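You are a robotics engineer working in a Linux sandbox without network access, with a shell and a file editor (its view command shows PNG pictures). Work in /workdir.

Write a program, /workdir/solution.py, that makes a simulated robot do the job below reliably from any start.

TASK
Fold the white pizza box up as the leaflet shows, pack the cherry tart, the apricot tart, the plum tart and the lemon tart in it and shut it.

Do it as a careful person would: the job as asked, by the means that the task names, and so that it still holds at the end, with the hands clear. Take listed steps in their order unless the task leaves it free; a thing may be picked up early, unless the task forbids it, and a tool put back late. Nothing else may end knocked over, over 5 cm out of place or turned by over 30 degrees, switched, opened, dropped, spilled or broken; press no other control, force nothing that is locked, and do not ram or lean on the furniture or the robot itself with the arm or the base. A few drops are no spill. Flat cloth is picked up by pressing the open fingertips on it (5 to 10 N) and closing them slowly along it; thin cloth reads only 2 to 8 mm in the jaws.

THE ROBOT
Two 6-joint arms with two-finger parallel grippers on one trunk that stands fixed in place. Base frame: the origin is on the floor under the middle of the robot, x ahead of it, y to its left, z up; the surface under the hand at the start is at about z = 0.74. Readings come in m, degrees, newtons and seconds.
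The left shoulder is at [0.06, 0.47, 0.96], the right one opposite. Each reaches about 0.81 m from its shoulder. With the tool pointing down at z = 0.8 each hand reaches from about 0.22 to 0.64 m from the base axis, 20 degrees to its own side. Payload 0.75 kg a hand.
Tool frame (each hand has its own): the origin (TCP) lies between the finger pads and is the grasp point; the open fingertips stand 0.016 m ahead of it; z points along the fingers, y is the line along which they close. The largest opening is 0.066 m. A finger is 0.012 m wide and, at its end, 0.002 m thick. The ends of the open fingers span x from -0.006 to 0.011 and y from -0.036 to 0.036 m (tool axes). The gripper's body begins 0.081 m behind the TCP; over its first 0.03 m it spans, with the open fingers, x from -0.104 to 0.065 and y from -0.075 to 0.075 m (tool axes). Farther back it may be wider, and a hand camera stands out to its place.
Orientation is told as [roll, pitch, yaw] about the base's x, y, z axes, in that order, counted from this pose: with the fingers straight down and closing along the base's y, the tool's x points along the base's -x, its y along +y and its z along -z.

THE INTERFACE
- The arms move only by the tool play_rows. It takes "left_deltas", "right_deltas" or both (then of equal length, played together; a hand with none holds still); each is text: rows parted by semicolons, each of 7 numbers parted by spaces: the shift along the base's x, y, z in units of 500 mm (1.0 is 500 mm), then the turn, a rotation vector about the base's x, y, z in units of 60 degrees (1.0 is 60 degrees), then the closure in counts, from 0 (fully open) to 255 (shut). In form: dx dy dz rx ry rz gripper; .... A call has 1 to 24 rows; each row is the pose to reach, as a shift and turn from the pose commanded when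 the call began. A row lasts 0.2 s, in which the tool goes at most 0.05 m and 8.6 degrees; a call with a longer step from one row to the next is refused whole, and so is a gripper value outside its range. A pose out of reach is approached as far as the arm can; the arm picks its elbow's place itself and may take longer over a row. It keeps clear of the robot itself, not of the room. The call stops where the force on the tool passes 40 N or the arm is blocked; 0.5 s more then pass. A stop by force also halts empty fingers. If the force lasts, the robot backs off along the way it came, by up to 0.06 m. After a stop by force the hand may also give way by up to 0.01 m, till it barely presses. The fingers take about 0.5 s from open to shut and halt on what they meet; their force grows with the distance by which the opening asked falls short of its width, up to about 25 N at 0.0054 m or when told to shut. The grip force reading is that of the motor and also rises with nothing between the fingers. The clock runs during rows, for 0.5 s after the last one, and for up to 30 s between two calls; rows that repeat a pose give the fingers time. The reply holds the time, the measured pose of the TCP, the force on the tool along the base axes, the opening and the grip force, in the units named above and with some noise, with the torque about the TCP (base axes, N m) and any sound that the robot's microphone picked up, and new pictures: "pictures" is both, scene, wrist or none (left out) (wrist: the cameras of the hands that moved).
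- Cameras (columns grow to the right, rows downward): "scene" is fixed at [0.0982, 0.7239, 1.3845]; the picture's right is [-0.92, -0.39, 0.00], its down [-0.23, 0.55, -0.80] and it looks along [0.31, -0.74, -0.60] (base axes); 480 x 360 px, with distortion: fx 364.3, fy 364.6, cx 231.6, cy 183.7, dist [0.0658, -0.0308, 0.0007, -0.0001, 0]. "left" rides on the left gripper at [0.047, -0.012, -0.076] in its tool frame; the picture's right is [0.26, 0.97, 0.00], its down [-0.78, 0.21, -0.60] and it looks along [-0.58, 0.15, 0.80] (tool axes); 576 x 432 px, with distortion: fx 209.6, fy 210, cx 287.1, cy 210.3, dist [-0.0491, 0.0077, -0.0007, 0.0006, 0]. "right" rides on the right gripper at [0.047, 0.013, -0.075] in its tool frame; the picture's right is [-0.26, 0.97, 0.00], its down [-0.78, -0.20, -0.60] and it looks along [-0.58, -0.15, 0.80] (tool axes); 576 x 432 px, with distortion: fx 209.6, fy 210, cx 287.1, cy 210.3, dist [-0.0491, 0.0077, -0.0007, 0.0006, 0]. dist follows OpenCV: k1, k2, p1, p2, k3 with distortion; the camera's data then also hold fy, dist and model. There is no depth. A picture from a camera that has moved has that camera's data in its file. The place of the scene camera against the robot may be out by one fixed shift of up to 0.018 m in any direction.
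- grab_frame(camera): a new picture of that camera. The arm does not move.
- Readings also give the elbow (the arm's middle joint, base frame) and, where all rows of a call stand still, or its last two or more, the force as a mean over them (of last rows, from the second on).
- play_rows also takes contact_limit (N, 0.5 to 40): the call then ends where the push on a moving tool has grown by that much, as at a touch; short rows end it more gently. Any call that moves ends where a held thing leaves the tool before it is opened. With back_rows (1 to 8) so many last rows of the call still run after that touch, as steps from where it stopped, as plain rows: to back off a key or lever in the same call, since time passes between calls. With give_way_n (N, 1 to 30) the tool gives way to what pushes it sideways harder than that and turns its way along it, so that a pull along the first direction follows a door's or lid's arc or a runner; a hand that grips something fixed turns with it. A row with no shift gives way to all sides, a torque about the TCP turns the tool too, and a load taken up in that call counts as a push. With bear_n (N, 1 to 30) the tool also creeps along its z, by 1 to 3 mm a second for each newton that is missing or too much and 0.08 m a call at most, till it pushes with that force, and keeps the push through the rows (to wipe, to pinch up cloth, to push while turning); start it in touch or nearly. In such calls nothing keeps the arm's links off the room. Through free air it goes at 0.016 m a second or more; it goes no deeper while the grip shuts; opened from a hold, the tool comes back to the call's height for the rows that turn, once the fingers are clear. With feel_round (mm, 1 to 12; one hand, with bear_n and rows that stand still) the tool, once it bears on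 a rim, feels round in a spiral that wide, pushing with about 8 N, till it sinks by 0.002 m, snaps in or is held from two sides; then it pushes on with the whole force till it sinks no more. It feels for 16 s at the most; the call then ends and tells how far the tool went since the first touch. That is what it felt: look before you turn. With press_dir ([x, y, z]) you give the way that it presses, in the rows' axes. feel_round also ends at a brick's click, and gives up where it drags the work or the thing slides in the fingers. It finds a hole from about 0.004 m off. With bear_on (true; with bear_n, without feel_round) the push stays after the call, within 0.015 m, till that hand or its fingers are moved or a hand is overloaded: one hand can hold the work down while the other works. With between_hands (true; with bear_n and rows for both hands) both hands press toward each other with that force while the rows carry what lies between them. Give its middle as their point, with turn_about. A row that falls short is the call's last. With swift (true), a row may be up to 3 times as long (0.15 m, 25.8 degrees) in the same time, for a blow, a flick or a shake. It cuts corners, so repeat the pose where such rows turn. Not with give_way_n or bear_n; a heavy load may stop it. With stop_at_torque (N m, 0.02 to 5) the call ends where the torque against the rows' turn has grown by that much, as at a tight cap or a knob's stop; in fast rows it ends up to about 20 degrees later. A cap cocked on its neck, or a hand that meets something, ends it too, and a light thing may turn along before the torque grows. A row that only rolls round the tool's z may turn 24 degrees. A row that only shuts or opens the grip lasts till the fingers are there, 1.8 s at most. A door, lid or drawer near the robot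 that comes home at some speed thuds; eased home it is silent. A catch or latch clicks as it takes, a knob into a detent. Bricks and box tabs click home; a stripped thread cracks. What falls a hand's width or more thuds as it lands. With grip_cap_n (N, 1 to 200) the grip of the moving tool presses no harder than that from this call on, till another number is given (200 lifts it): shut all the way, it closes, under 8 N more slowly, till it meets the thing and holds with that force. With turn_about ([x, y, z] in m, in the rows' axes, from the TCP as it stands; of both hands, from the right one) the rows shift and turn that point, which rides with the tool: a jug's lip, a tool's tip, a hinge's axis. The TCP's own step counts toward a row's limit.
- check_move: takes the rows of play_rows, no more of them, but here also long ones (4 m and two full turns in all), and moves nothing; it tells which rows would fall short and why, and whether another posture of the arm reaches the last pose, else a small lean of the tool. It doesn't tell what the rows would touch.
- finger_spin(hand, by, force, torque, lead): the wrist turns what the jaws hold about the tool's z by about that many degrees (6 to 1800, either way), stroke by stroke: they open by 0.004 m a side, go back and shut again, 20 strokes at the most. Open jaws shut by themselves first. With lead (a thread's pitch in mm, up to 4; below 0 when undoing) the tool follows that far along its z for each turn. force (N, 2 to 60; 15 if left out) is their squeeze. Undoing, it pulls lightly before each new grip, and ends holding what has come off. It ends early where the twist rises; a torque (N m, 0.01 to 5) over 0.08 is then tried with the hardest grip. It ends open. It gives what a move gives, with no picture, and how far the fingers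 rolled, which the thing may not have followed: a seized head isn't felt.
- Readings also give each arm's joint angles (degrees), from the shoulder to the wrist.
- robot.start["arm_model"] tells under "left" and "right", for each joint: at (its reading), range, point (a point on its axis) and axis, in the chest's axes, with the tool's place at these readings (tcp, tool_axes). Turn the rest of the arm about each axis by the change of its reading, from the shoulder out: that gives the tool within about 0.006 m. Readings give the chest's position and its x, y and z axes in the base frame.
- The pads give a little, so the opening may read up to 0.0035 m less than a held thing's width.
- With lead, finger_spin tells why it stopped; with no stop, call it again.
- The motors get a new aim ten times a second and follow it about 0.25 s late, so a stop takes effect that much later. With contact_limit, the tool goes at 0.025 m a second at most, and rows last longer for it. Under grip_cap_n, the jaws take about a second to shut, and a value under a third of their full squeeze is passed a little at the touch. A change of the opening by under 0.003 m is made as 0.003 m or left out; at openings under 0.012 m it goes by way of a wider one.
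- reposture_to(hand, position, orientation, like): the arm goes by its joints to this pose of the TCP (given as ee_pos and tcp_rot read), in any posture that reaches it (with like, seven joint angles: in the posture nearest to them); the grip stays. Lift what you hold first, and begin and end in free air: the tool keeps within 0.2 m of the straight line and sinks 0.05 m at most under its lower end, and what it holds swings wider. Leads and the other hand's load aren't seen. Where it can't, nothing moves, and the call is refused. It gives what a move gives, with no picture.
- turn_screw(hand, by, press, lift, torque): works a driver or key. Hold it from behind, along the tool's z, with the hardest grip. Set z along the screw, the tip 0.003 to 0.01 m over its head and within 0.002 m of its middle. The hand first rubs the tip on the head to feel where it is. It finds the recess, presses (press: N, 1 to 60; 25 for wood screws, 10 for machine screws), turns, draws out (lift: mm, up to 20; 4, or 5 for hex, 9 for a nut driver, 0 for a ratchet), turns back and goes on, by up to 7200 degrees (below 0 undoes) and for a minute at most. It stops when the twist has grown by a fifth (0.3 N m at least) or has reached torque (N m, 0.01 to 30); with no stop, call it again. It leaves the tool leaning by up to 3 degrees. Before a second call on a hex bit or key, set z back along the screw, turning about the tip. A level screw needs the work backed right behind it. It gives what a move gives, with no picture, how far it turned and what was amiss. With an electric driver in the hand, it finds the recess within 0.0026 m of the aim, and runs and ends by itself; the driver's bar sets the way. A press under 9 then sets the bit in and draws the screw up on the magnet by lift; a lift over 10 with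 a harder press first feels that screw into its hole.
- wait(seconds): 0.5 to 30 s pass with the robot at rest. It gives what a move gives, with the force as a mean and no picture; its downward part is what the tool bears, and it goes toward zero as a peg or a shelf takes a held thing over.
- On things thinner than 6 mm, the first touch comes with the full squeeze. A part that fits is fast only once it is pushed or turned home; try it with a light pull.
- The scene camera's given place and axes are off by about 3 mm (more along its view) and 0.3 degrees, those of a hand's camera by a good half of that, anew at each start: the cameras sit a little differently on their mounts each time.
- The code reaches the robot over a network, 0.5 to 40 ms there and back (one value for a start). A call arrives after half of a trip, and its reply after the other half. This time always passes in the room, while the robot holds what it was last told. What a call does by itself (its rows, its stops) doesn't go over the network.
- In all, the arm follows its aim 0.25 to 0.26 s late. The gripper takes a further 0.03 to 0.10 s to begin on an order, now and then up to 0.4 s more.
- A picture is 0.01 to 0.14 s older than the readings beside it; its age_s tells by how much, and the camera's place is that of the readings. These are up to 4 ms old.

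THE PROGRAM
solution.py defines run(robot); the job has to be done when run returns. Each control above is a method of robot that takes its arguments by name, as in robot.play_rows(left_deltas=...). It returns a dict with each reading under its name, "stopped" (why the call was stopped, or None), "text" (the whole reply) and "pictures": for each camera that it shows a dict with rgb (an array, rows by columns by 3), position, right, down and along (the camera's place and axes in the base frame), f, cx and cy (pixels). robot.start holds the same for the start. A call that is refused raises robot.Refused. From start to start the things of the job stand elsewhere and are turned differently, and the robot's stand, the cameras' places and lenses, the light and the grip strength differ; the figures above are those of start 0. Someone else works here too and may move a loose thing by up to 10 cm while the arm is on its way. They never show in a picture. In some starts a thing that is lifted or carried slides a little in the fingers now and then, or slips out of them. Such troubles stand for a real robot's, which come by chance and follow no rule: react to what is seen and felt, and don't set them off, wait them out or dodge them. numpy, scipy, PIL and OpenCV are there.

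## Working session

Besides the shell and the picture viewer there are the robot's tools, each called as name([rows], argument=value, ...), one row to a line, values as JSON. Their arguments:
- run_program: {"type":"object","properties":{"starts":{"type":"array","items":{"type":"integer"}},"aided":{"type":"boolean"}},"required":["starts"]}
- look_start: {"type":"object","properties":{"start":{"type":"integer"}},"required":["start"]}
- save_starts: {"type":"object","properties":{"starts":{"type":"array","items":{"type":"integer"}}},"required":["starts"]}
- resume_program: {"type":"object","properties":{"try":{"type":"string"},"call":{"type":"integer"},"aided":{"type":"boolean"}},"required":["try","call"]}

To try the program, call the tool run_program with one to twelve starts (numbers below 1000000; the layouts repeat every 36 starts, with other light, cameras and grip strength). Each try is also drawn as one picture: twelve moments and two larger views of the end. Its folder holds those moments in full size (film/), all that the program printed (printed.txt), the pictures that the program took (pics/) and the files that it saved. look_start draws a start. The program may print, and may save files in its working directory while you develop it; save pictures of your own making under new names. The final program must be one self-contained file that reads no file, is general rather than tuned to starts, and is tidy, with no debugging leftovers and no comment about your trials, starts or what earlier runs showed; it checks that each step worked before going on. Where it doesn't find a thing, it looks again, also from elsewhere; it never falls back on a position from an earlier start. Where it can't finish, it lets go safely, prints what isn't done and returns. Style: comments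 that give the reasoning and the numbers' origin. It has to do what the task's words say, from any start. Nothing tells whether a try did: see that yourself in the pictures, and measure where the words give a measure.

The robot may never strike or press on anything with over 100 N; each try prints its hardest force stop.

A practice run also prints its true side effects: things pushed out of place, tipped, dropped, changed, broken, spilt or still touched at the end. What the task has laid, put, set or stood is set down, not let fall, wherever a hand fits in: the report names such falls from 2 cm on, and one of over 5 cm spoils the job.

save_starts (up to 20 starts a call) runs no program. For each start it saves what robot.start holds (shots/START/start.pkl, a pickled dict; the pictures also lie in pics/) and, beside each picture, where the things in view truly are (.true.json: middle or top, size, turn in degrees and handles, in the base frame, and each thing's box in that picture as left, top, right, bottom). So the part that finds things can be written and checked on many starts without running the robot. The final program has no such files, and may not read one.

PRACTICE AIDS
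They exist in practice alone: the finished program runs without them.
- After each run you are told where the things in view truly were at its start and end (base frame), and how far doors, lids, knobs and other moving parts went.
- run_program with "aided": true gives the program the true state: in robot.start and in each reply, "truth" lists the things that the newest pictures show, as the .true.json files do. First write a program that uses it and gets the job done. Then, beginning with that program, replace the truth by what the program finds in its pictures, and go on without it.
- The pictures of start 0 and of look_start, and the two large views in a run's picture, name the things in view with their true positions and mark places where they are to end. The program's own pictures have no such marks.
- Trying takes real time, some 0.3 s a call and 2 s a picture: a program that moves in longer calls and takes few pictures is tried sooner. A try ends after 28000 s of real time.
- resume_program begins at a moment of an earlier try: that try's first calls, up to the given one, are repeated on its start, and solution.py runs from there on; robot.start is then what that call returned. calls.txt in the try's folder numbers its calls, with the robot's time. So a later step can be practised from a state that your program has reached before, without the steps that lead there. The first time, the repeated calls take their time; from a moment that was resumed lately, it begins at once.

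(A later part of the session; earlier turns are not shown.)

```bash
cd /workdir && cat src/c_see.py
```

```text
# ---------------------------------------------------------------------------------------------
# Seeing. One Kalman filter holds the errors of both arms and of the scene camera, the place of
# the box and the angle of each fold. Every picture corrects it by the card's edges.

def block(xs, ys, zs):
    return np.array([(x, y, z) for x in xs for y in ys for z in zs]) * MM


def finger_corners(width, s):
    """Corners of a finger in the tool frame: a wedge that thickens toward its root."""
    w = width / 2 / MM
    levels = [((-0.5, 9.5), (0, 2.5), 16), ((-12, 25), (2, 21), -36), ((-17, 32), (3, 25), -49), ((-19, 27), (4, 26), -68)]
    return np.vstack([block(xs, [s * (w + y) for y in ys], [z]) for xs, ys, z in levels])


def arm_solids(arm):
    """Corner points of convex solids that cover an arm: fingers first."""
    p, R, _, points = arm.true_pose(arm.q)
    hand = [finger_corners(arm.width, s) for s in SIDES] + [
        block((-35, 35), (-70, 70), (-70, -125)), block((-110, 65), (-25, 25), (-75, -135)),
        block((-35, 35), (-35, 35), (-125, -225))]
    cube = block((-45, 45), (-45, 45), (-45, 45))
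    links = [np.vstack([points[a] + cube, points[b] + cube]) for a, b in ((0, 1), (1, 2), (2, 4))]
    return [solid @ R.T + p for solid in hand] + links


class View:
    """One picture with its lens; the camera's pose comes from the filter."""

    def __init__(self, name, picture, arm=None):
        self.name, self.picture, self.arm = name, picture, arm
        self.rgb = picture["rgb"]
        self.shade = np.log(cv2.GaussianBlur(self.rgb.mean(2).astype(np.float32), (0, 0), 0.7) + 12)
        self.focal = np.array([picture["f"], picture.get("fy", picture["f"])])
        self.centre = np.array([picture["cx"], picture["cy"]])
        self.dist = np.array(picture.get("dist", np.zeros(5)), float)
        axes = Rotation.from_matrix(np.column_stack([picture[k] for k in ("right", "down", "along")])).as_matrix()
        self.told = np.array(picture["position"], float), axes
        self.eye, self.axes = self.told
        self.slack = np.zeros(6)        # play in the joints, for this picture alone
        if arm:
            self.q, (p, R) = arm.q.copy(), arm.reading
            self.mount = R.T @ (self.eye - p), R.T @ axes

    def project(self, points):
        """Pixels of points, and whether each lies before the camera and in the picture."""
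        local = (points - self.eye) @ self.axes
        xy = local[:, :2] / np.maximum(local[:, 2:], 0.004)
        r2 = (xy ** 2).sum(1, keepdims=True)
        k1, k2, p1, p2, k3 = self.dist
        r = np.minimum(r2, 3.5 if self.arm else 1.0)    # the lens model holds only so far out
        cross = 2 * xy[:, :1] * xy[:, 1:]
        tangential = (r2 == r) * (cross * [p1, p2] + (r + 2 * xy ** 2) * [p2, p1])
        pixels = (xy * (1 + r * (k1 + r * (k2 + r * k3))) + tangential) * self.focal + self.centre
        inside = (pixels > 3).all(1) & (pixels < np.array(self.shade.shape[::-1]) - 4).all(1)
        return pixels, inside & (local[:, 2] > 0.02)

    def rays(self, pixels):
        K = np.array([[self.focal[0], 0, self.centre[0]], [0, self.focal[1], self.centre[1]], [0, 0, 1]])
        xy = cv2.undistortPointsIter(np.array(pixels, float).reshape(-1, 1, 2), K, self.dist,
                                     None, None, (cv2.TERM_CRITERIA_COUNT, 20, 0)).reshape(-1, 2)
        return np.column_stack([xy, np.ones(len(xy))]) @ self.axes.T

    def on_level(self, pixels, z):
        rays = self.rays(pixels)
        return self.eye + rays * ((z - self.eye[2]) / np.minimum(rays[:, 2], -1e-3))[:, None]

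    def hide(self, solids):
        """Mark the pixels behind these solids as unusable."""
        mask = np.zeros(self.shade.shape, np.uint8)
        for corners in solids:
            depth = (corners - self.eye) @ self.axes[:, 2] - 0.005
            a, b = np.nonzero((depth[:, None] > 0) & (depth[None] <= 0))
            cuts = corners[a] + (corners[b] - corners[a]) * (depth[a] / (depth[a] - depth[b]))[:, None]
            front = np.vstack([corners[depth > 0], cuts])
            if len(front) > 2:
                # straight edges bend in the lens, so points between the corners count too
                between = np.vstack([(front[:, None] * t + front[None] * (1 - t)).reshape(-1, 3) for t in (0.25, 0.5)])
                pixels = np.clip(self.project(between)[0], -20000, 20000)
                cv2.fillConvexPoly(mask, cv2.convexHull(pixels.astype(np.int32)), 1)
        if self.arm:
            mask[int(0.8 * len(mask)):] = 1             # the finger rail
        self.hidden = cv2.dilate(mask, np.ones((11, 11) if self.arm else (5, 5), np.uint8))

    def across(self, points, along):
        """Pixels, image normals, and pixels per metre across lines through these points."""
        pixels, seen = self.project(points)
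        slopes = np.stack([(self.project(points + 1e-4 * e)[0] - pixels) / 1e-4 for e in np.eye(3)], 2)
        tangent = np.einsum("nij,nj->ni", slopes, along)
        normal = tangent[:, ::-1] * [1, -1] / (np.linalg.norm(tangent, axis=1)[:, None] + 1e-9)
        return pixels, seen, normal, np.einsum("ni,nij->nj", normal, slopes), np.linalg.norm(tangent, axis=1)

    def profiles(self, pixels, normal, half):
        """Brightness (log) across lines in half-pixel steps, and where it may be used."""
        steps = np.arange(-half, half + 0.1, 0.5)
        rows, cols = (pixels[:, i:i + 1] + normal[:, i:i + 1] * steps for i in (1, 0))
        shade = sum(map_coordinates(self.shade, [rows + d * normal[:, :1], cols - d * normal[:, 1:]],
                                    order=1, mode="nearest") for d in (-2, 0, 2)) / 3
        return steps, shade, map_coordinates(self.hidden, [rows, cols], order=0, cval=1) == 0


def peak(steps, score, strength):
    """Place of each row's highest score, refined on the parabola through its strength."""
    k = np.clip(score.argmax(1), 1, len(steps) - 2)
    a, b, c = (strength[np.arange(len(k)), k + d] for d in (-1, 0, 1))
    bend = np.minimum(a - 2 * b + c, -1e-9)
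    found = (score[np.arange(len(k)), k] > 0) & (b >= a) & (b >= c)
    return steps[k] + np.clip(0.25 * (a - c) / bend, -0.25, 0.25), b, found


ARM_STATE = {"left": slice(0, 24), "right": slice(24, 48)}
SCENE, PLACE, TILT, FOLDS = slice(48, 54), slice(54, 57), slice(57, 60), slice(60, 60 + len(NAMES))
SIZE = FOLDS.stop
YAW = TILT.start + 2


class World:
    def __init__(self, start):
        self.x = np.zeros(SIZE)
        self.x[PLACE.start + 2] = TABLE + CARD / 2
        self.P = np.diag(np.r_[ARM_SPREAD, ARM_SPREAD, [10 * MM] * 3, [0.3 * DEG] * 3, 0.02, 0.02, 0.3 * MM,
                               0.05 * DEG, 0.05 * DEG, 3 * DEG, [0.2 * DEG] * len(NAMES)] ** 2)
        self.arms = {hand: Arm(hand, start, self.x[ARM_STATE[hand]]) for hand in HANDS}

    # ---- the box as now believed

    def box_axes(self):
        return turn(np.r_[self.x[TILT][:2], 0]) @ turn(UP * self.x[YAW])

    def at(self, x, y, z=0.0):
        """Base-frame point for millimetres in the box's frame, z counted from the table."""
        return np.r_[self.x[PLACE][:2], TABLE] + self.towards(x, y, z) * MM

    def towards(self, x, y, z=0.0):
        return turn(UP * self.x[YAW]) @ np.array([x, y, z], float)

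    def local(self, point):
        return turn(UP * self.x[YAW]).T @ (point - self.at(0, 0)) / MM

    def angle(self, name):
        return self.x[FOLDS][NAMES.index(name)] / DEG

    def doubt(self, name):
        k = FOLDS.start + NAMES.index(name)
        return np.sqrt(self.P[k, k]) / DEG

    def frames(self, **angles):
        folds = self.x[FOLDS].copy()
        for name, angle in angles.items():
            folds[NAMES.index(name)] = angle * DEG
        return panel_frames(self.box_axes(), self.x[PLACE], folds)

    def reset(self, k, value, spread):
        self.x[k] = value
        self.P[k, :] = self.P[:, k] = 0
        self.P[k, k] = spread ** 2

    def expect(self, name, angle, spread):
        self.reset(FOLDS.start + NAMES.index(name), angle * DEG, spread * DEG)

    def loosen(self, shift, yaw, fold=0.0):
        """Allow for the box having slid (mm, degrees) and for its raised folds having crept."""
        for k, spread in ((PLACE.start, shift * MM), (PLACE.start + 1, shift * MM), (YAW, yaw * DEG)):
            self.P[k, k] += spread ** 2
        for k in range(FOLDS.start, SIZE):
            self.P[k, k] += (fold * DEG) ** 2 * (abs(self.x[k]) > 3 * DEG)

    # ---- cameras

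    def view(self, name, picture):
        view = View(name, picture, self.arms.get(name))
        self.aim(view)
        solids = {hand: arm_solids(arm) for hand, arm in self.arms.items()}
        view.hide([s for hand in HANDS for s in (solids[hand][:2] + solids[hand][5:7] if hand == name else solids[hand])])
        return view

    def aim(self, view):
        """Set the view's true pose; return how its shift and turn follow the state and the slack."""
        by_state, by_slack = np.zeros((6, SIZE)), np.zeros((6, 6))
        if view.arm is None:
            view.eye, view.axes = view.told[0] + self.x[SCENE][:3], turn(self.x[SCENE][3:]) @ view.told[1]
            by_state[:, SCENE] = np.eye(6)
            return by_state, by_slack
        arm, e = view.arm, view.arm.errors
        p, R, axes, points = arm.true_pose(view.q, view.slack)
        view.eye, view.axes = p + R @ (view.mount[0] + e[EYE_SHIFT]), R @ turn(e[EYE_TURN]) @ view.mount[1]
        by_slack = np.vstack([np.cross(axes, view.eye - points).T, axes.T])
        J = by_state[:, ARM_STATE[arm.name]]
        J[:, ZERO], J[:, FLEX] = by_slack, by_slack * levers(p, R, axes, points)
        J[:3, FOOT_SHIFT], J[:3, EYE_SHIFT], J[3:, EYE_TURN] = np.eye(3), R, R
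        J[:, FOOT_TURN] = np.vstack([-skew(view.eye - points[0]), np.eye(3)])
        return by_state, by_slack

    # ---- measuring

    def marks_in(self, view, frames, chosen=slice(None)):
        """The marks that this view should show, and what each should look like."""
        panel, kind = MARK_PANEL[chosen], MARK_KIND[chosen]
        Rs, ts = (np.array([frames[name][i] for name in NAMES]) for i in (0, 1))
        R = Rs[panel]
        points = np.einsum("nij,nj->ni", R, MARK_POINT[chosen]) + ts[panel]
        out, face = np.einsum("nij,nj->ni", R, MARK_OUT[chosen]), R[:, :, 2]
        _, seen, normal, slope, stretch = view.across(points, np.cross(face, out))
        scale = np.linalg.norm(slope, axis=1) + 1e-9
        facing = (slope * out).sum(1) / scale
        normal, slope = (v * np.where(facing < 0, -1, 1)[:, None] for v in (normal, slope))
        distance = np.linalg.norm(points - view.eye, axis=1)
        seen &= (np.abs(facing) > 0.08) & (first_hit(frames, view.eye, points)[1] > distance - 4 * MM)
        # the outline of thick card is the edge of whichever face lies farther out in the picture
        rim = points + face * (np.sign((slope * face).sum(1)) * CARD / 2)[:, None]
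        beyond = slope / scale[:, None] ** 2
        behind = first_hit(frames, view.eye, rim + 1.5 * beyond)[0]
        clear = (behind < 0) & (first_hit(frames, view.eye, rim + 5 * beyond)[0] < 0)
        level = (behind >= 0) & (np.abs((Rs[behind, :, 2] * face).sum(1)) > 0.97)
        line = (kind == SLOT) | (kind == HINGE) & level
        step = (behind >= 0) & ~level & ~line
        nearer = points + face * (np.sign(((view.eye - points) * face).sum(1)) * CARD / 2)[:, None]
        points = np.where((line | step & (kind == HINGE))[:, None], nearer, rim)
        pixels = view.project(points)[0]
        # marks that crowd in the picture repeat one another
        weight = np.minimum(1.0, stretch * 5.5 * MM / 7)
        keep = seen & (clear & ~line | line | step)
        marks = dict(panel=panel, kind=kind, points=points, pixels=pixels, normal=normal, slope=slope,
                     clear=clear & ~line, line=line, weight=weight)
        return {key: value[keep] for key, value in marks.items()}

    def strengths(self, view, marks, half):
        """How much each place across the marks looks as it should; 1 is the least that counts."""
        steps, shade, usable = view.profiles(marks["pixels"], marks["normal"], half + 4)
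        fall = -2 * gaussian_filter1d(shade, 1.5, axis=1, order=1)
        dip = gaussian_filter1d(shade - shade.mean(1, keepdims=True), 5, axis=1, order=2, truncate=5) * 25
        slot, clear, line = (m[:, None] for m in (marks["kind"] == SLOT, marks["clear"], marks["line"]))
        # card is over twice as bright as the table; folds and creases differ by a few per cent
        strength = np.where(clear, fall / 0.06, np.where(line, dip / np.where(slot, 0.05, 0.008), np.abs(fall) / 0.012))
        strength[~clear & ~slot & (np.abs(gaussian_filter1d(np.abs(fall), 4, axis=1)) > 0.07)] = 0
        return steps[8:-8], strength[:, 8:-8] * usable[:, 8:-8], usable[:, 8:-8]

    def jacobian(self, view, frames, marks):
        """Change of each mark's place across its line with the state and the view's slack."""
        points, slope = marks["points"], marks["slope"]
        by_state, by_slack = self.aim(view)
        by_camera = -np.hstack([slope, np.cross(points - view.eye, slope)])
        H = by_camera @ by_state
        H[:, PLACE], H[:, TILT] = slope, np.cross(points - self.x[PLACE], slope)
        for k, name in enumerate(NAMES[1:], 1):
            (R, t), (_, point, axis, _) = frames[name], PANELS[name]
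            H[:, FOLDS.start + k] = MOVED_BY[marks["panel"], k] * (np.cross(points - R @ point - t, slope) @ (R @ axis))
        return H, by_camera @ by_slack

    def update(self, views, play=0.3):
        """Fit the state to the views; play is the joints' expected slack in degrees.

        Returns the share of the card's outline against the table that was found in place.
        """
        n = SIZE + 6 * len(views)
        prior = np.zeros((n, n))
        prior[:SIZE, :SIZE], prior[SIZE:, SIZE:] = self.P, np.eye(n - SIZE) * (play * DEG) ** 2
        start, inverse = np.r_[self.x, np.zeros(n - SIZE)], np.linalg.inv(prior)
        state, settled = start.copy(), 0
        # the search band starts as wide as the doubt and narrows to the sharpness of an edge
        for narrow in (1, 0.8, 0.6, 0.45, 0.3, 0.2, 0.12, 0.06, 0, 0):
            frames, information, pull, tally = self.frames(), inverse.copy(), inverse @ (start - state), np.zeros(2)
            for i, view in enumerate(views):
                self.aim(view)
                marks = self.marks_in(view, frames)
                if not len(marks["panel"]):
                    continue
                H = np.zeros((len(marks["panel"]), n))
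                H[:, :SIZE], H[:, SIZE + 6 * i:SIZE + 6 * i + 6] = self.jacobian(view, frames, marks)
                band = 1.2 + narrow * np.minimum(np.sqrt(((H @ prior) * H).sum(1)), 16)
                steps, strength, usable = self.strengths(view, marks, np.ceil(2.5 * band.max()))
                near = np.exp(-0.5 * (steps / (1.5 * band[:, None])) ** 2) * (np.abs(steps) < 2.5 * band[:, None])
                offset, found, ok = peak(steps, np.sqrt(np.maximum(strength, 0)) * (strength > 1) * near, strength)
                sure = marks["clear"] | (marks["kind"] == SLOT)
                ok &= sure | (band < 4)                 # faint lines are mistaken from afar
                noise = np.where(sure, 1.0, 2.5) * np.maximum(1, band / 2)
                weight = ok * marks["weight"] / noise ** 2 / (1 + (offset / band) ** 2) ** 2
                information += (H * weight[:, None]).T @ H
                pull += H.T @ (weight * offset)
                counted = marks["clear"] * usable[:, len(steps) // 2] * marks["weight"]
                tally += (counted * ok * (np.abs(offset) < 1.5)).sum(), counted.sum()
            state += np.linalg.solve(information, pull)
            self.x[:] = state[:SIZE]
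            for i, view in enumerate(views):
                view.slack = state[SIZE + 6 * i:SIZE + 6 * i + 6].copy()
        self.P = np.linalg.inv(information)[:SIZE, :SIZE]
        for view in views:
            self.aim(view)
        return tally[0] / max(tally[1], 10)
```

```bash
cd /workdir && cat src/d_move.py src/d_work.py src/z_dbg.py
```

```text
# ---------------------------------------------------------------------------------------------
# Moving. Paths are laid out for the true fingertips, turned into joint angles, and sent with
# the lead that the soft joints need.

class Halted(Exception):
    """A call ended early: by force, by a blocked arm or by a row out of reach."""


def frame(z, y):
    """Tool axes with z as given and y as near to the given one as can be."""
    z = unit(z)
    y = unit(y - z * np.dot(y, z))
    return np.column_stack([np.cross(y, z), y, z])


def counts(opening):
    """Closure for an opening; measured to be linear within a millimetre."""
    return int(np.clip(round(255 * (1 - opening / FULL_WIDTH)), 0, 255))


def between(a, b, t):
    return a[0] + (b[0] - a[0]) * t, turn(turn_of(b[1] @ a[1].T) * t) @ a[1]


def steps_apart(a, b, stride, swing):
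    return max(np.linalg.norm(b[0] - a[0]) / stride, np.linalg.norm(turn_of(b[1] @ a[1].T)) / swing)


class Rig:
    def __init__(self, robot):
        self.robot = robot
        self.world = World(robot.start)
        self.arms = self.world.arms

    def take(self, reply):
        for arm in self.arms.values():
            arm.read(reply)
        return reply

    def jump(self, hand, q):
        """Go by the joints through free air; afterwards the commanded pose is known exactly."""
        arm = self.arms[hand]
        way = np.clip((q - arm.q) / (0.3 * DEG), -1, 1)
        p, R = arm.chain.forward(q + arm.lead(q, way))[:2]
        angles = Rotation.from_matrix(R @ DOWNWARD).as_euler("xyz", degrees=True)
        self.take(self.robot.reposture_to(hand=hand, position=p.tolist(), orientation=angles.tolist(),
                                          like=np.degrees(np.insert(q, 2, 0)).tolist()))
        arm.goal, arm.way, arm.sent = q, way, (p, R)

    def play(self, tracks, glide=1.0, **options):
        """tracks: hand -> one (joint angles, opening) a row; the shorter track waits at its end.

        Each joint is led by its friction (times glide) while it turns. The lead is taken back
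        at the end, so that a hand at rest presses with just what its lag is worth.
        """
        length = max(map(len, tracks.values()))
        rows = {hand: [] for hand in tracks}
        for hand in tracks:
            self.arms[hand].way = np.zeros(6)
        goals = {hand: self.arms[hand].goal for hand in tracks}
        for i in range(length + 2):
            targets = {}
            for hand, track in tracks.items():
                arm = self.arms[hand]
                before = arm.goal + arm.give(arm.goal, arm.push)
                arm.goal, arm.opening, arm.push = track[min(i, len(track) - 1)]
                q = arm.goal + arm.give(arm.goal, arm.push)
                moving = np.abs(arm.goal - goals[hand]) > 0.05 * DEG
                arm.way = np.clip(arm.way + np.where(moving, arm.goal - goals[hand], q - before) / (0.1 * DEG), -1, 1)
                goals[hand] = arm.goal
                last = rows[hand][-1][0] if rows[hand] else arm.sent
                targets[hand] = last, arm.chain.forward(q + arm.lead(q, arm.way * glide * (i <= len(track))))[:2]
            parts = int(max(steps_apart(a, b, 0.048, 8.3 * DEG) for a, b in targets.values())) + 1
            for hand, (a, b) in targets.items():
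                rows[hand] += [(between(a, b, k / parts), counts(self.arms[hand].opening)) for k in range(1, parts + 1)]
        length = max(map(len, rows.values()))
        for first in range(0, length, 24):
            texts = {}
            for hand in rows:
                arm, chunk = self.arms[hand], rows[hand][first:first + 24]
                texts[hand + "_deltas"] = "; ".join(
                    " ".join(f"{v:.6f}" for v in np.r_[(p - arm.sent[0]) / 0.5, turn_of(R @ arm.sent[1].T) / (60 * DEG)])
                    + f" {closure}" for (p, R), closure in chunk)
                arm.sent = chunk[-1][0]
            reply = self.take(self.robot.play_rows(**texts, **options))
            if reply["stopped"] or "out of reach" in reply["text"]:
                raise Halted(reply["stopped"] or "out of reach")
        return reply

    def track(self, hand, path, stride):
        """Rows along straight lines through the poses (tip, axes[, opening]) of a path."""
        arm = self.arms[hand]
        q, opening, push, rows = arm.goal, arm.opening, arm.push, []
        last = arm.tip_pose(q)
        for pose in path:
            opening = pose[2] if len(pose) > 2 else opening
            change = (pose[3] if len(pose) > 3 else 0) - push
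            parts = int(max(steps_apart(last, pose, stride, min(6 * DEG, stride * 12)), np.linalg.norm(change) / 6)) + 1
            for k in range(1, parts + 1):
                q, miss = arm.joints_for(*between(last, pose, k / parts), q)
                if miss > 1 * MM:
                    raise Halted("a pose is out of reach")
                rows.append((q, opening, push + change * k / parts))
            last, push = pose, push + change
        return rows

    def move(self, stride=0.03, left=None, right=None, **options):
        paths = {"left": left, "right": right}
        return self.play({hand: self.track(hand, path, stride) for hand, path in paths.items() if path}, **options)

    def learn(self, hand):
        """In free air: take what the joints fell short by into their lead."""
        arm = self.arms[hand]
        short = np.clip(arm.goal - arm.q, -0.6 * DEG, 0.6 * DEG)
        arm.trim += 0.7 * short * np.array([1 - arm.way, 1 + arm.way]) / 2
        arm.goal = arm.q.copy()

    def look(self, *cameras, play=0.3):
        views = [self.world.view(name, self.robot.grab_frame(camera=name)["pictures"][name]) for name in cameras]
        return self.world.update(views, play), views


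# ---------------------------------------------------------------------------------------------
# Folding.

class Failed(Exception):
    """A step did not have the effect that it should."""


class Crease:
    """Poses of a hand that works across a crease, with one finger inside it and one outside."""

    def __init__(self, rig, hand, place, out, flip):
        self.rig, self.hand, self.arm = rig, hand, rig.arms[hand]
        self.place, self.out, self.flip = place, out, flip     # box frame; flip: sign of tool y along out
        self.level = CARD / MM

    def pose(self, tilt, width, ask=None, press=0.0, inset=1.5, rise=0.0):
        """Inner fingertip inset (mm) from the crease; a positive tilt leans the hand over the box."""
        world = self.rig.world
        out = world.towards(*self.out)
        across = out * np.cos(tilt * DEG) + UP * np.sin(tilt * DEG)
        R = frame(out * np.sin(tilt * DEG) - UP * np.cos(tilt * DEG), across * self.flip)
        inner = world.at(*self.place, self.level + rise) - out * inset * MM
        return inner + across * width / 2 * MM, R, (width if ask is None else ask) * MM, -UP * press

    def inner_tip(self):
        """Inset and height (mm) of the inner fingertip as read."""
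        tip, R = self.arm.tip_pose()
        x, y, z = self.rig.world.local(tip - R[:, 1] * self.flip * self.arm.width / 2)
        return -np.dot(np.subtract((x, y), self.place), self.out), z

    def move(self, *path, stride=0.006, **options):
        return self.rig.move(stride, **{self.hand: path}, **options)

    @property
    def width(self):
        return self.arm.width / MM


# ======== development only ========
import sys, pickle, time, traceback, os
np.set_printoptions(precision=1, suppress=True, linewidth=220)
class Proxy:
    def __init__(s, robot):
        s._r = robot; s.start = robot.start; s.Refused = robot.Refused; s.log = []; s.tag = ''; s.truth = {}; s.rig = None
        s.seen(robot.start)
    def seen(s, rep):
        s.fresh = set()
        for t in rep.get('truth') or []:
            s.truth[t['name']] = t; s.fresh.add(t['name'])
    def __getattr__(s, name):
        def call(**kw):
            try: rep = getattr(s._r, name)(**kw)
            except Exception as e:
                s.log.append({'name': name, 'args': kw, 'rep': {}, 'refused': str(e), 'tag': s.tag}); print('REFUSED', name, str(e)[:300]); raise
            s.log.append({'name': name, 'args': kw, 'rep': rep, 'tag': s.tag})
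            if s.rig: s.log[-1]['state'] = dict(x=s.rig.world.x.copy(), arms={h: dict(goal=a.goal.copy(), way=a.way.copy(), trim=a.trim.copy(), sent=a.sent) for h, a in s.rig.arms.items()})
            if rep.get('pictures'): s.seen(rep)
            if rep.get('stopped'): print(len(s.log), 'STOPPED', rep['stopped'])
            for line in rep.get('text', '').split('\n'):
                if 'sound' in line.lower() or 'heard' in line.lower() or 'reach' in line or 'short' in line: print(len(s.log), 'TEXT', line[:300])
            return rep
        return call
TRUE = {'front': 'front wall', 'top': 'wall top', 'inner': 'inner wall', 'back': 'back wall', 'lid': 'lid', 'flap': 'lid flap'}
for _s, _n in (('+', 'right'), ('-', 'left')):
    TRUE.update({'side' + _s: _n + ' side', 'front ear' + _s: _n + ' front ear', 'back ear' + _s: _n + ' back ear', 'wing' + _s: _n + ' lid wing'})
def true_angles(P):
    return {n: P.truth['white pizza box ' + t].get('now') for n, t in TRUE.items() if 'white pizza box ' + t in P.truth}
def true_text(P):
    b = P.truth.get('white pizza box')
    if not b: return ''
    return 'box(%.1f %.1f %.1f y%.1f t%.1f) ' % (*np.array(b['centre']) * 1e3, b['yaw'], b.get('tilt', 0)) + ' '.join(
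        '%s%s=%.1f' % ('' if 'white pizza box ' + TRUE[n] in P.fresh else '?', n.replace('front ear', 'fe').replace('back ear', 'be'), a) for n, a in true_angles(P).items() if abs(a) >= 0.25)
def show(rig, hand, tag=''):
    a, W = rig.arms[hand], rig.world
    rep = next(e['rep'] for e in rig.robot.log[::-1] if hand + '_wrist_force' in e['rep'])
    print(len(rig.robot.log), tag, hand[0], 'tip', W.local(a.tip_pose()[0]), 'lag', W.local(a.tip_pose()[0]) - W.local(a.tip_pose(a.goal)[0]), 'F', np.array(rep[hand + '_wrist_force']), 'w%.1f' % (a.width * 1e3), 'q', np.round(a.q / DEG))
def adopt_truth(rig, pose=False):
    P, W = rig.robot, rig.world
    for n, a in true_angles(P).items():
        if 'white pizza box ' + TRUE[n] in P.fresh: W.expect(n, a, 1.0)
    if pose:
        b = P.truth['white pizza box']; W.x[PLACE][:2] = b['centre'][:2]; W.x[YAW] = b['yaw'] * DEG
def checkpoint(rig, name):
    rig.robot.checks[name] = dict(call=len(rig.robot.log), x=rig.world.x.copy(), P=rig.world.P.copy(), start={k: v for k, v in rig.robot.start.items() if k != 'pictures'},
        arms={h: {k: np.copy(getattr(a, k)) if k != 'sent' else a.sent for k in ('goal', 'sent', 'way', 'trim', 'opening', 'push')} for h, a in rig.arms.items()})
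    print('CHECKPOINT', name, len(rig.robot.log))
def restore(P, path, name):
    c = pickle.load(open(path + '/checks.pkl', 'rb'))[name]; now = P.start
    P.start = c['start']; rig = P.rig = Rig(P); rig.world.x[:] = c['x']; rig.world.P = c['P']
    for h, a in rig.arms.items():
        for k, v in c['arms'][h].items(): setattr(a, k, float(v) if k == 'opening' else v)
    rig.take(now if 'left_ee_pos' in now else P.wait(seconds=0.5))
    return rig
def run(robot):
    sys.stdout = open('out.txt', 'w', buffering=1)
    P = Proxy(robot); P.checks = {}
    try: experiment(P)
    except Exception: print(traceback.format_exc())
    finally:
        pickle.dump({'start': robot.start, 'log': P.log}, open('log.pkl', 'wb')); pickle.dump(P.checks, open('checks.pkl', 'wb'))
```

```bash
cd /workdir && cat src/x_common.py
```

```text
def lean(W, dx, dy, yaxis):
    """tool axes: z leaning toward box x by dx deg and y by dy deg"""
    return frame(W.towards(np.tan(dx * DEG), np.tan(dy * DEG), -1), W.towards(*yaxis))
def jumpto(rig, hand, tip, R):
    a = rig.arms[hand]; found = []
    for roll in (a.q[5] / DEG, -120, 0, 120):
        for q4 in (a.q[3], 0):
            seed = a.q.copy(); seed[5] = roll * DEG; seed[3] = q4
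            q, miss = a.joints_for(tip, R, seed)
            if miss < 1e-3: found.append((np.abs(q - a.q).sum(), q))
    q = min(found, key=lambda f: f[0])[1]
    rig.jump(hand, q)
def finger(point, R, s, w):
    return point - R[:, 1] * s * w / 2, R, w
def calibrate(rig):
    W, P = rig.world, rig.robot
    adopt_truth(rig, True)
    print('q0', W.update([W.view(n, P.start['pictures'][n]) for n in ('scene', 'left', 'right')]))
    jumpto(rig, 'left', W.at(-20, 300, 200), lean(W, 0, -20, (1, 0, 0)))
    jumpto(rig, 'right', W.at(-20, -220, 200), lean(W, 0, 20, (-1, 0, 0)))
    print(rig.look('scene', 'left', 'right')[0])
    rig.move(left=[(W.at(-20, 200, 100), lean(W, 0, -35, (1, 0, 0)))], right=[(W.at(-40, -150, 100), lean(W, 10, 20, (-1, 0, 0)))])
    for h in HANDS: show(rig, h); rig.learn(h)
    print(rig.look('left', 'right')[0])
def snap(rig, tag, *cams):
    rig.robot.tag = tag
    for c in cams or ('scene',): rig.robot.grab_frame(camera=c)
    print(len(rig.robot.log), tag, true_text(rig.robot))
def panel_pose(W, name, x, y, zdir, ysign, **angles):
    """tip at flat-blank point (x,y) of a panel, tool z along flat direction zdir, closing along the panel normal"""
    R, t = W.frames(**angles)[name]
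    return R @ np.array([x, y, 0]) * MM + t, frame(R @ np.r_[zdir, 0], R[:, 2] * ysign)
def force(rig, hand):
    rep = next(e['rep'] for e in rig.robot.log[::-1] if hand + '_wrist_force' in e['rep']); return np.array(rep[hand + '_wrist_force'])
def tips(rig, hand):
    a = rig.arms[hand]; p, R = a.tip_pose(); return [rig.world.local(p + s * R[:, 1] * a.width / 2) for s in SIDES]
OFFSET = np.array([-1.6, 7.5]) * MM
def sync(rig, *cams, tag='sync'):
    """aided stand-in for observing: truth as the prior, then the filter"""
    P, W = rig.robot, rig.world
    pics = {c: P.grab_frame(camera=c)['pictures'][c] for c in cams}
    b = P.truth['white pizza box']; W.x[PLACE][:2] = np.array(b['centre'][:2]) + OFFSET; W.x[YAW] = b['yaw'] * DEG
    for n, a in true_angles(P).items(): W.expect(n, a, 0.5)
    W.loosen(2, 0.8)
    q = W.update([W.view(c, pics[c]) for c in cams])
    print(len(P.log), tag, 'q%.2f' % q, 'off', (W.x[PLACE][:2] - b['centre'][:2]) / MM, 'yaw%.1f' % (W.x[YAW] / DEG), true_text(P))
def crep(c, tag, pic=True):
    P = c.rig.robot
    print(tag, 'inset %.1f z %.1f' % c.inner_tip(), 'w%.1f' % c.width, 'g', P.log[-1]['rep'].get(c.hand + '_finger_force'), force(c.rig, c.hand), end=' | ')
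    if pic: snap(c.rig, tag, c.hand)
    else: print()
def first_bite(c, L):
    t = -np.degrees(2.4 / L)
    c.move(c.pose(t, L + 2, L + 12, inset=3.5, rise=8), c.pose(t, L + 2, L + 12, inset=3.5), c.pose(t, L + 2, L + 12, 6, 3.5), stride=.004)
    c.level = c.inner_tip()[1]
    c.move(c.pose(t, L + 2, L + 7, 6, 3.5), *[c.pose(t, L + 2, L + 2, 6, 3.5)] * 2)
    d = c.inner_tip()[0]
    c.move(c.pose(t, L + 2, L + 2, 22, d))
    c.move(*[c.pose(t, L + 2, 0, 22, d)] * 5, grip_cap_n=12); crep(c, 'pinch', False)
    for tilt, cap, N in ((13, 12, 21), (22, 16, 20), (28, 19, 17), (52, 19, 16)):
        c.move(c.pose(tilt, c.width, 0, N, c.inner_tip()[0]), stride=.005, grip_cap_n=cap); crep(c, f'a{tilt}', tilt > 50)
        if c.width < L - 10: raise Failed('slipped')
def rebite(c, L, rest, cap):
    d = c.inner_tip()[0]
    v = c.width
    c.move(c.pose(rest + 5, v, 0, 14, d), *[c.pose(rest + 5, v + 2, v + 4, 10, d)] * 2, c.pose(rest, v + 4, v + 4, 0, d + 1, 2), stride=.008)
    w = L * np.cos(rest * DEG) + 5; d += 3.5
    c.move(*[c.pose(rest, L + 10, L + 10, 0, d, 3)] * 2, c.pose(0, L + 10, L + 10, 0, d, 3), c.pose(0, L + 10, L + 10, 6, d), c.pose(0, w + 3, w + 3, 20, d), stride=.006, grip_cap_n=cap); crep(c, 'open')
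    return c.inner_tip()[0], w
def second_bite(c, L):
    d, w = rebite(c, L, 23, 14)
    c.move(*[c.pose(0, w, 0, 20, d)] * 4); crep(c, 'pinch', False)
    d = c.inner_tip()[0]
    c.move(c.pose(8, c.width, 0, 16, d), c.pose(52, c.width, 0, 14, d), grip_cap_n=17); crep(c, 'b52')
def deep_grip(c, L):
    d, w = rebite(c, L, 35, 20)
    c.move(*[c.pose(0, v, v - 3, 16, d - 2) for v in np.linspace(w, 3, 10)], *[c.pose(0, 2, 0, 16, d - 2)] * 2); crep(c, 'deep')
    return c.inner_tip()[0]
def wall_pose(c, theta, r, tilt, ask, press=0.0):
    """middle of the fingertips on a wall at angle theta, r from the hinge"""
    return c.pose(tilt, 0, ask, press, -r * np.cos(theta * DEG), r * np.sin(theta * DEG) - 1.4)
def overbend(c, d, L, r=24, last=56):
    c.move(c.pose(48, 2, 0, 12, d + 1), stride=.01, grip_cap_n=200); crep(c, 't48')
    c.move(c.pose(-5, 2, 0, 12, d), c.pose(-5, 14, 24, 0, d + 4, 3), wall_pose(c, 72, r, -8, 24), stride=.01); crep(c, 'released')
    c.move(*[wall_pose(c, 74, r, -8, 0)] * 3); crep(c, 'shallow')
    c.move(*[wall_pose(c, 85 + t, r, t, 0, 8) for t in range(0, 50, 8)], stride=.01); crep(c, 's48')
    for t in range(52, last + 1, 4):
        c.move(wall_pose(c, 85 + t, r, t, 0, 8)); crep(c, f's{t}')
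    c.move(*[wall_pose(c, 85 + t, r, t, 0, 8) for t in (45, 30, 15, 0)], wall_pose(c, 78, r, -7, 0, 0), stride=.012)
    c.move(*[wall_pose(c, 78, r, -7, 24)] * 2, wall_pose(c, 82, 75, -7, 24), stride=.015); crep(c, 'done')
def ylean(W, deg): return lean(W, 0, deg, (0, 1, 0))
def hold(rig, hand, x, y, deg, N=18, z0=5.5):
    W = rig.world; R = ylean(W, deg)
    rig.move(.03, **{hand: [(W.at(x, y, 75), R, 0), (W.at(x, y, 15), R, 0)]}); rig.learn(hand)
    rig.move(.005, **{hand: [(W.at(x, y, z0), R, 0, -UP * 6)]})
    p = rig.arms[hand].tip_pose()[0]
    rig.move(.005, **{hand: [(p, R, 0, -UP * N)]}); show(rig, hand, 'hold')
def unhold(rig, hand, z=75):
    a = rig.arms[hand]; p, R = a.tip_pose()
    rig.move(.02, **{hand: [(p, R), (p + UP * z * MM, R)]})
def ear_path(W, end, s, r, angles, R, z=25):
    e = -1 if end == 'front' else 1
    return [(W.at(s * (95.7 - r * np.sin(t * DEG)), e * (93.2 + r * np.cos(t * DEG)), z), R, 0) for t in angles]
def sweep(rig, hand, end, s, deg, last=135):
    W = rig.world; R = ylean(W, deg); r = 43 if end == 'front' else 38
    p0 = ear_path(W, end, s, r + 4, [-32], R)[0]
    rig.move(.03, **{hand: [(p0[0] + UP * .06, R, 0), p0]})
    rig.move(.012, **{hand: ear_path(W, end, s, r, np.linspace(-15, last, 11), R)}); show(rig, hand, 'swept'); snap(rig, 'swept', hand)
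    back = ear_path(W, end, s, r, np.linspace(last, 55, 5), R)
    rig.move(.02, **{hand: back + [(back[-1][0] + UP * .06, R, 0)]}); snap(rig, 'rest', hand)
def drag(rig, goal, yaw, spots, N=8):
    W = rig.world
    Rs = {h: ylean(W, spots[h][2]) for h in HANDS}
    rig.move(.03, **{h: [(W.at(*spots[h][:2], 75), Rs[h], 0), (W.at(*spots[h][:2], 15), Rs[h], 0)] for h in HANDS})
    rig.move(.005, **{h: [(W.at(*spots[h][:2], 5.5), Rs[h], 0, -UP * N)] for h in HANDS})
    centre, dyaw = W.at(0, 0), yaw * DEG - W.x[YAW]; paths = {}
    for h in HANDS:
        p = rig.arms[h].tip_pose()[0]
        pts = [centre + t * (np.r_[goal, TABLE] - centre) + turn(UP * dyaw * t) @ (p - centre) for t in np.linspace(0, 1, 5)]
        paths[h] = [(b, Rs[h], 0, -UP * N + .45 * N * unit(b - a)) for a, b in zip(pts, pts[1:])]
    rig.move(.008, **paths)
    for h in HANDS: show(rig, h, 'dragged')
    rig.move(.02, **{h: [(rig.arms[h].tip_pose()[0], Rs[h]), (rig.arms[h].tip_pose()[0] + UP * .075, Rs[h])] for h in HANDS})
def front_pose(W, y, z, tilt, w, ask=None, push=(0, 0), x=0):
    """outer (lower) fingertip at y inward of the front hinge, z over the table; tilt>0 leans over the box"""
    t = tilt * DEG; inward = W.towards(0, 1); across = inward * np.cos(t) - UP * np.sin(t)
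    R = frame(-inward * np.sin(t) - UP * np.cos(t), across)
    return W.at(x, -96.6 + y, z + ZOFF) + across * w / 2 * MM, R, (w if ask is None else ask) * MM, W.towards(0, push[0], -push[1])
ZOFF = 2.6
def recover(rig):
    for h, a in rig.arms.items():
        a.push = -(force(rig, h) if rig.robot.log else np.array(rig.robot.start[h + '_wrist_force']))
        a.sent = a.chain.forward(a.q + a.lead(a.q, np.zeros(6)) + a.give(a.q, a.push))[:2]; a.goal = a.q.copy()
class Front:
    def __init__(s, rig, N=20):
        s.rig = rig; s.bias = np.zeros(2); s.N = N; s.hold = rig.arms['left'].goal.copy()
    def outer(s):
        y, z = tips(s.rig, 'right')[0][1:]; return np.array([y + 96.6, z - ZOFF])
    def go(s, tag, path, stride=.008, gain=(.8, 0), pic=False):
        rig, W = s.rig, s.rig.world
        poses = [front_pose(W, p[0] + s.bias[0], p[1] + s.bias[1], *p[2:]) for p in path]
        tracks = {'right': rig.track('right', poses, stride)}
        tracks['left'] = [(s.hold, 0, -UP * s.N - .5 * push * [1, 1, 0]) for _, _, push in tracks['right']]
        try: rig.play(tracks)
        except Halted: recover(rig)
        e = np.array(path[-1][:2]) - s.outer(); s.bias += e * gain
        print(tag, 'e', e, 'bias', s.bias, 'w%.1f' % (rig.arms['right'].width / MM), force(rig, 'right'), 'g', rig.robot.log[-1]['rep']['right_finger_force'], end=' | ')
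        snap(rig, tag, *(('left', 'right') if pic else ('left',)))
def link(phi, sigma, r, d=38):
    """outer tip on the front wall, inner tip on the inner wall -> (y, z, tilt, w) of the outer tip"""
    top = np.interp(sigma, [47, 100, 130, 160, 180], [1, 15, 35, 65, 90])
    u = lambda a: np.array([-np.cos(a * DEG), np.sin(a * DEG)]); n = lambda a: -u(a + 90)
    o = np.array([0, 1.4]) + r * u(phi) + 1.4 * n(phi)
    i = np.array([0, 1.4]) + 48 * u(phi) + 6.8 * u(phi + top) + d * u(phi + sigma) + 1.4 * n(phi + sigma)
    return o, i
def two(o, i, push, squeeze=0):
    v = i - o; w = np.linalg.norm(v)
    return (o[0], o[1], -np.degrees(np.arctan2(v[1], v[0])), w, max(0, w - squeeze), push)
def foot(P):
    A = true_angles(P); a, b, c = (A[n] * DEG for n in ('front', 'top', 'inner')); l = 1.5 * np.pi - a - b - c
    y = -96.6 - 48 * np.cos(a) - 6.8 * np.cos(a + b); z = 48 * np.sin(a) + 6.8 * np.sin(a + b)
    return 'foot y%.2f L%.2f' % (y + 49 * np.sin(l), (z - 1.4 - 1.4 * abs(np.sin(l))) / np.cos(l))
def over_pose(c, theta, L, push, s=11, tilt=30, up=0):
    t = theta * DEG; f = max(tilt + 21, theta - 90) * DEG
    inset = -L * np.cos(t) - 1.4 * np.sin(t) - s * np.sin(f) - 2 * np.cos(tilt * DEG)
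    rise = L * np.sin(t) - 1.4 - 1.4 * np.cos(t) - s * np.cos(f) + 2 * np.sin(tilt * DEG)
    return c.pose(tilt, 0, 0, push, inset, rise + up)
def press_over(c, L, rest, last, N=7, steps=True):
    c.move(over_pose(c, rest, L, 0, up=50), over_pose(c, rest, L, 0, up=10), stride=.03, grip_cap_n=200)
    c.move(over_pose(c, rest, L, 0), over_pose(c, rest, L, N), stride=.005); crep(c, 'touch')
    marks = [m for m in (110, 140) if steps] + [last]; a = rest
    for b in marks:
        c.move(*[over_pose(c, t, L, N) for t in np.linspace(a, b, 6)[1:]], stride=.008); crep(c, f'o{b}'); a = b
def press_off(c, L, last):
    c.move(*[over_pose(c, t, L, 2) for t in np.linspace(last, 95, 6)], over_pose(c, 85, L, 0, up=8), over_pose(c, 85, L, 0, up=50), stride=.015); crep(c, 'off')
```

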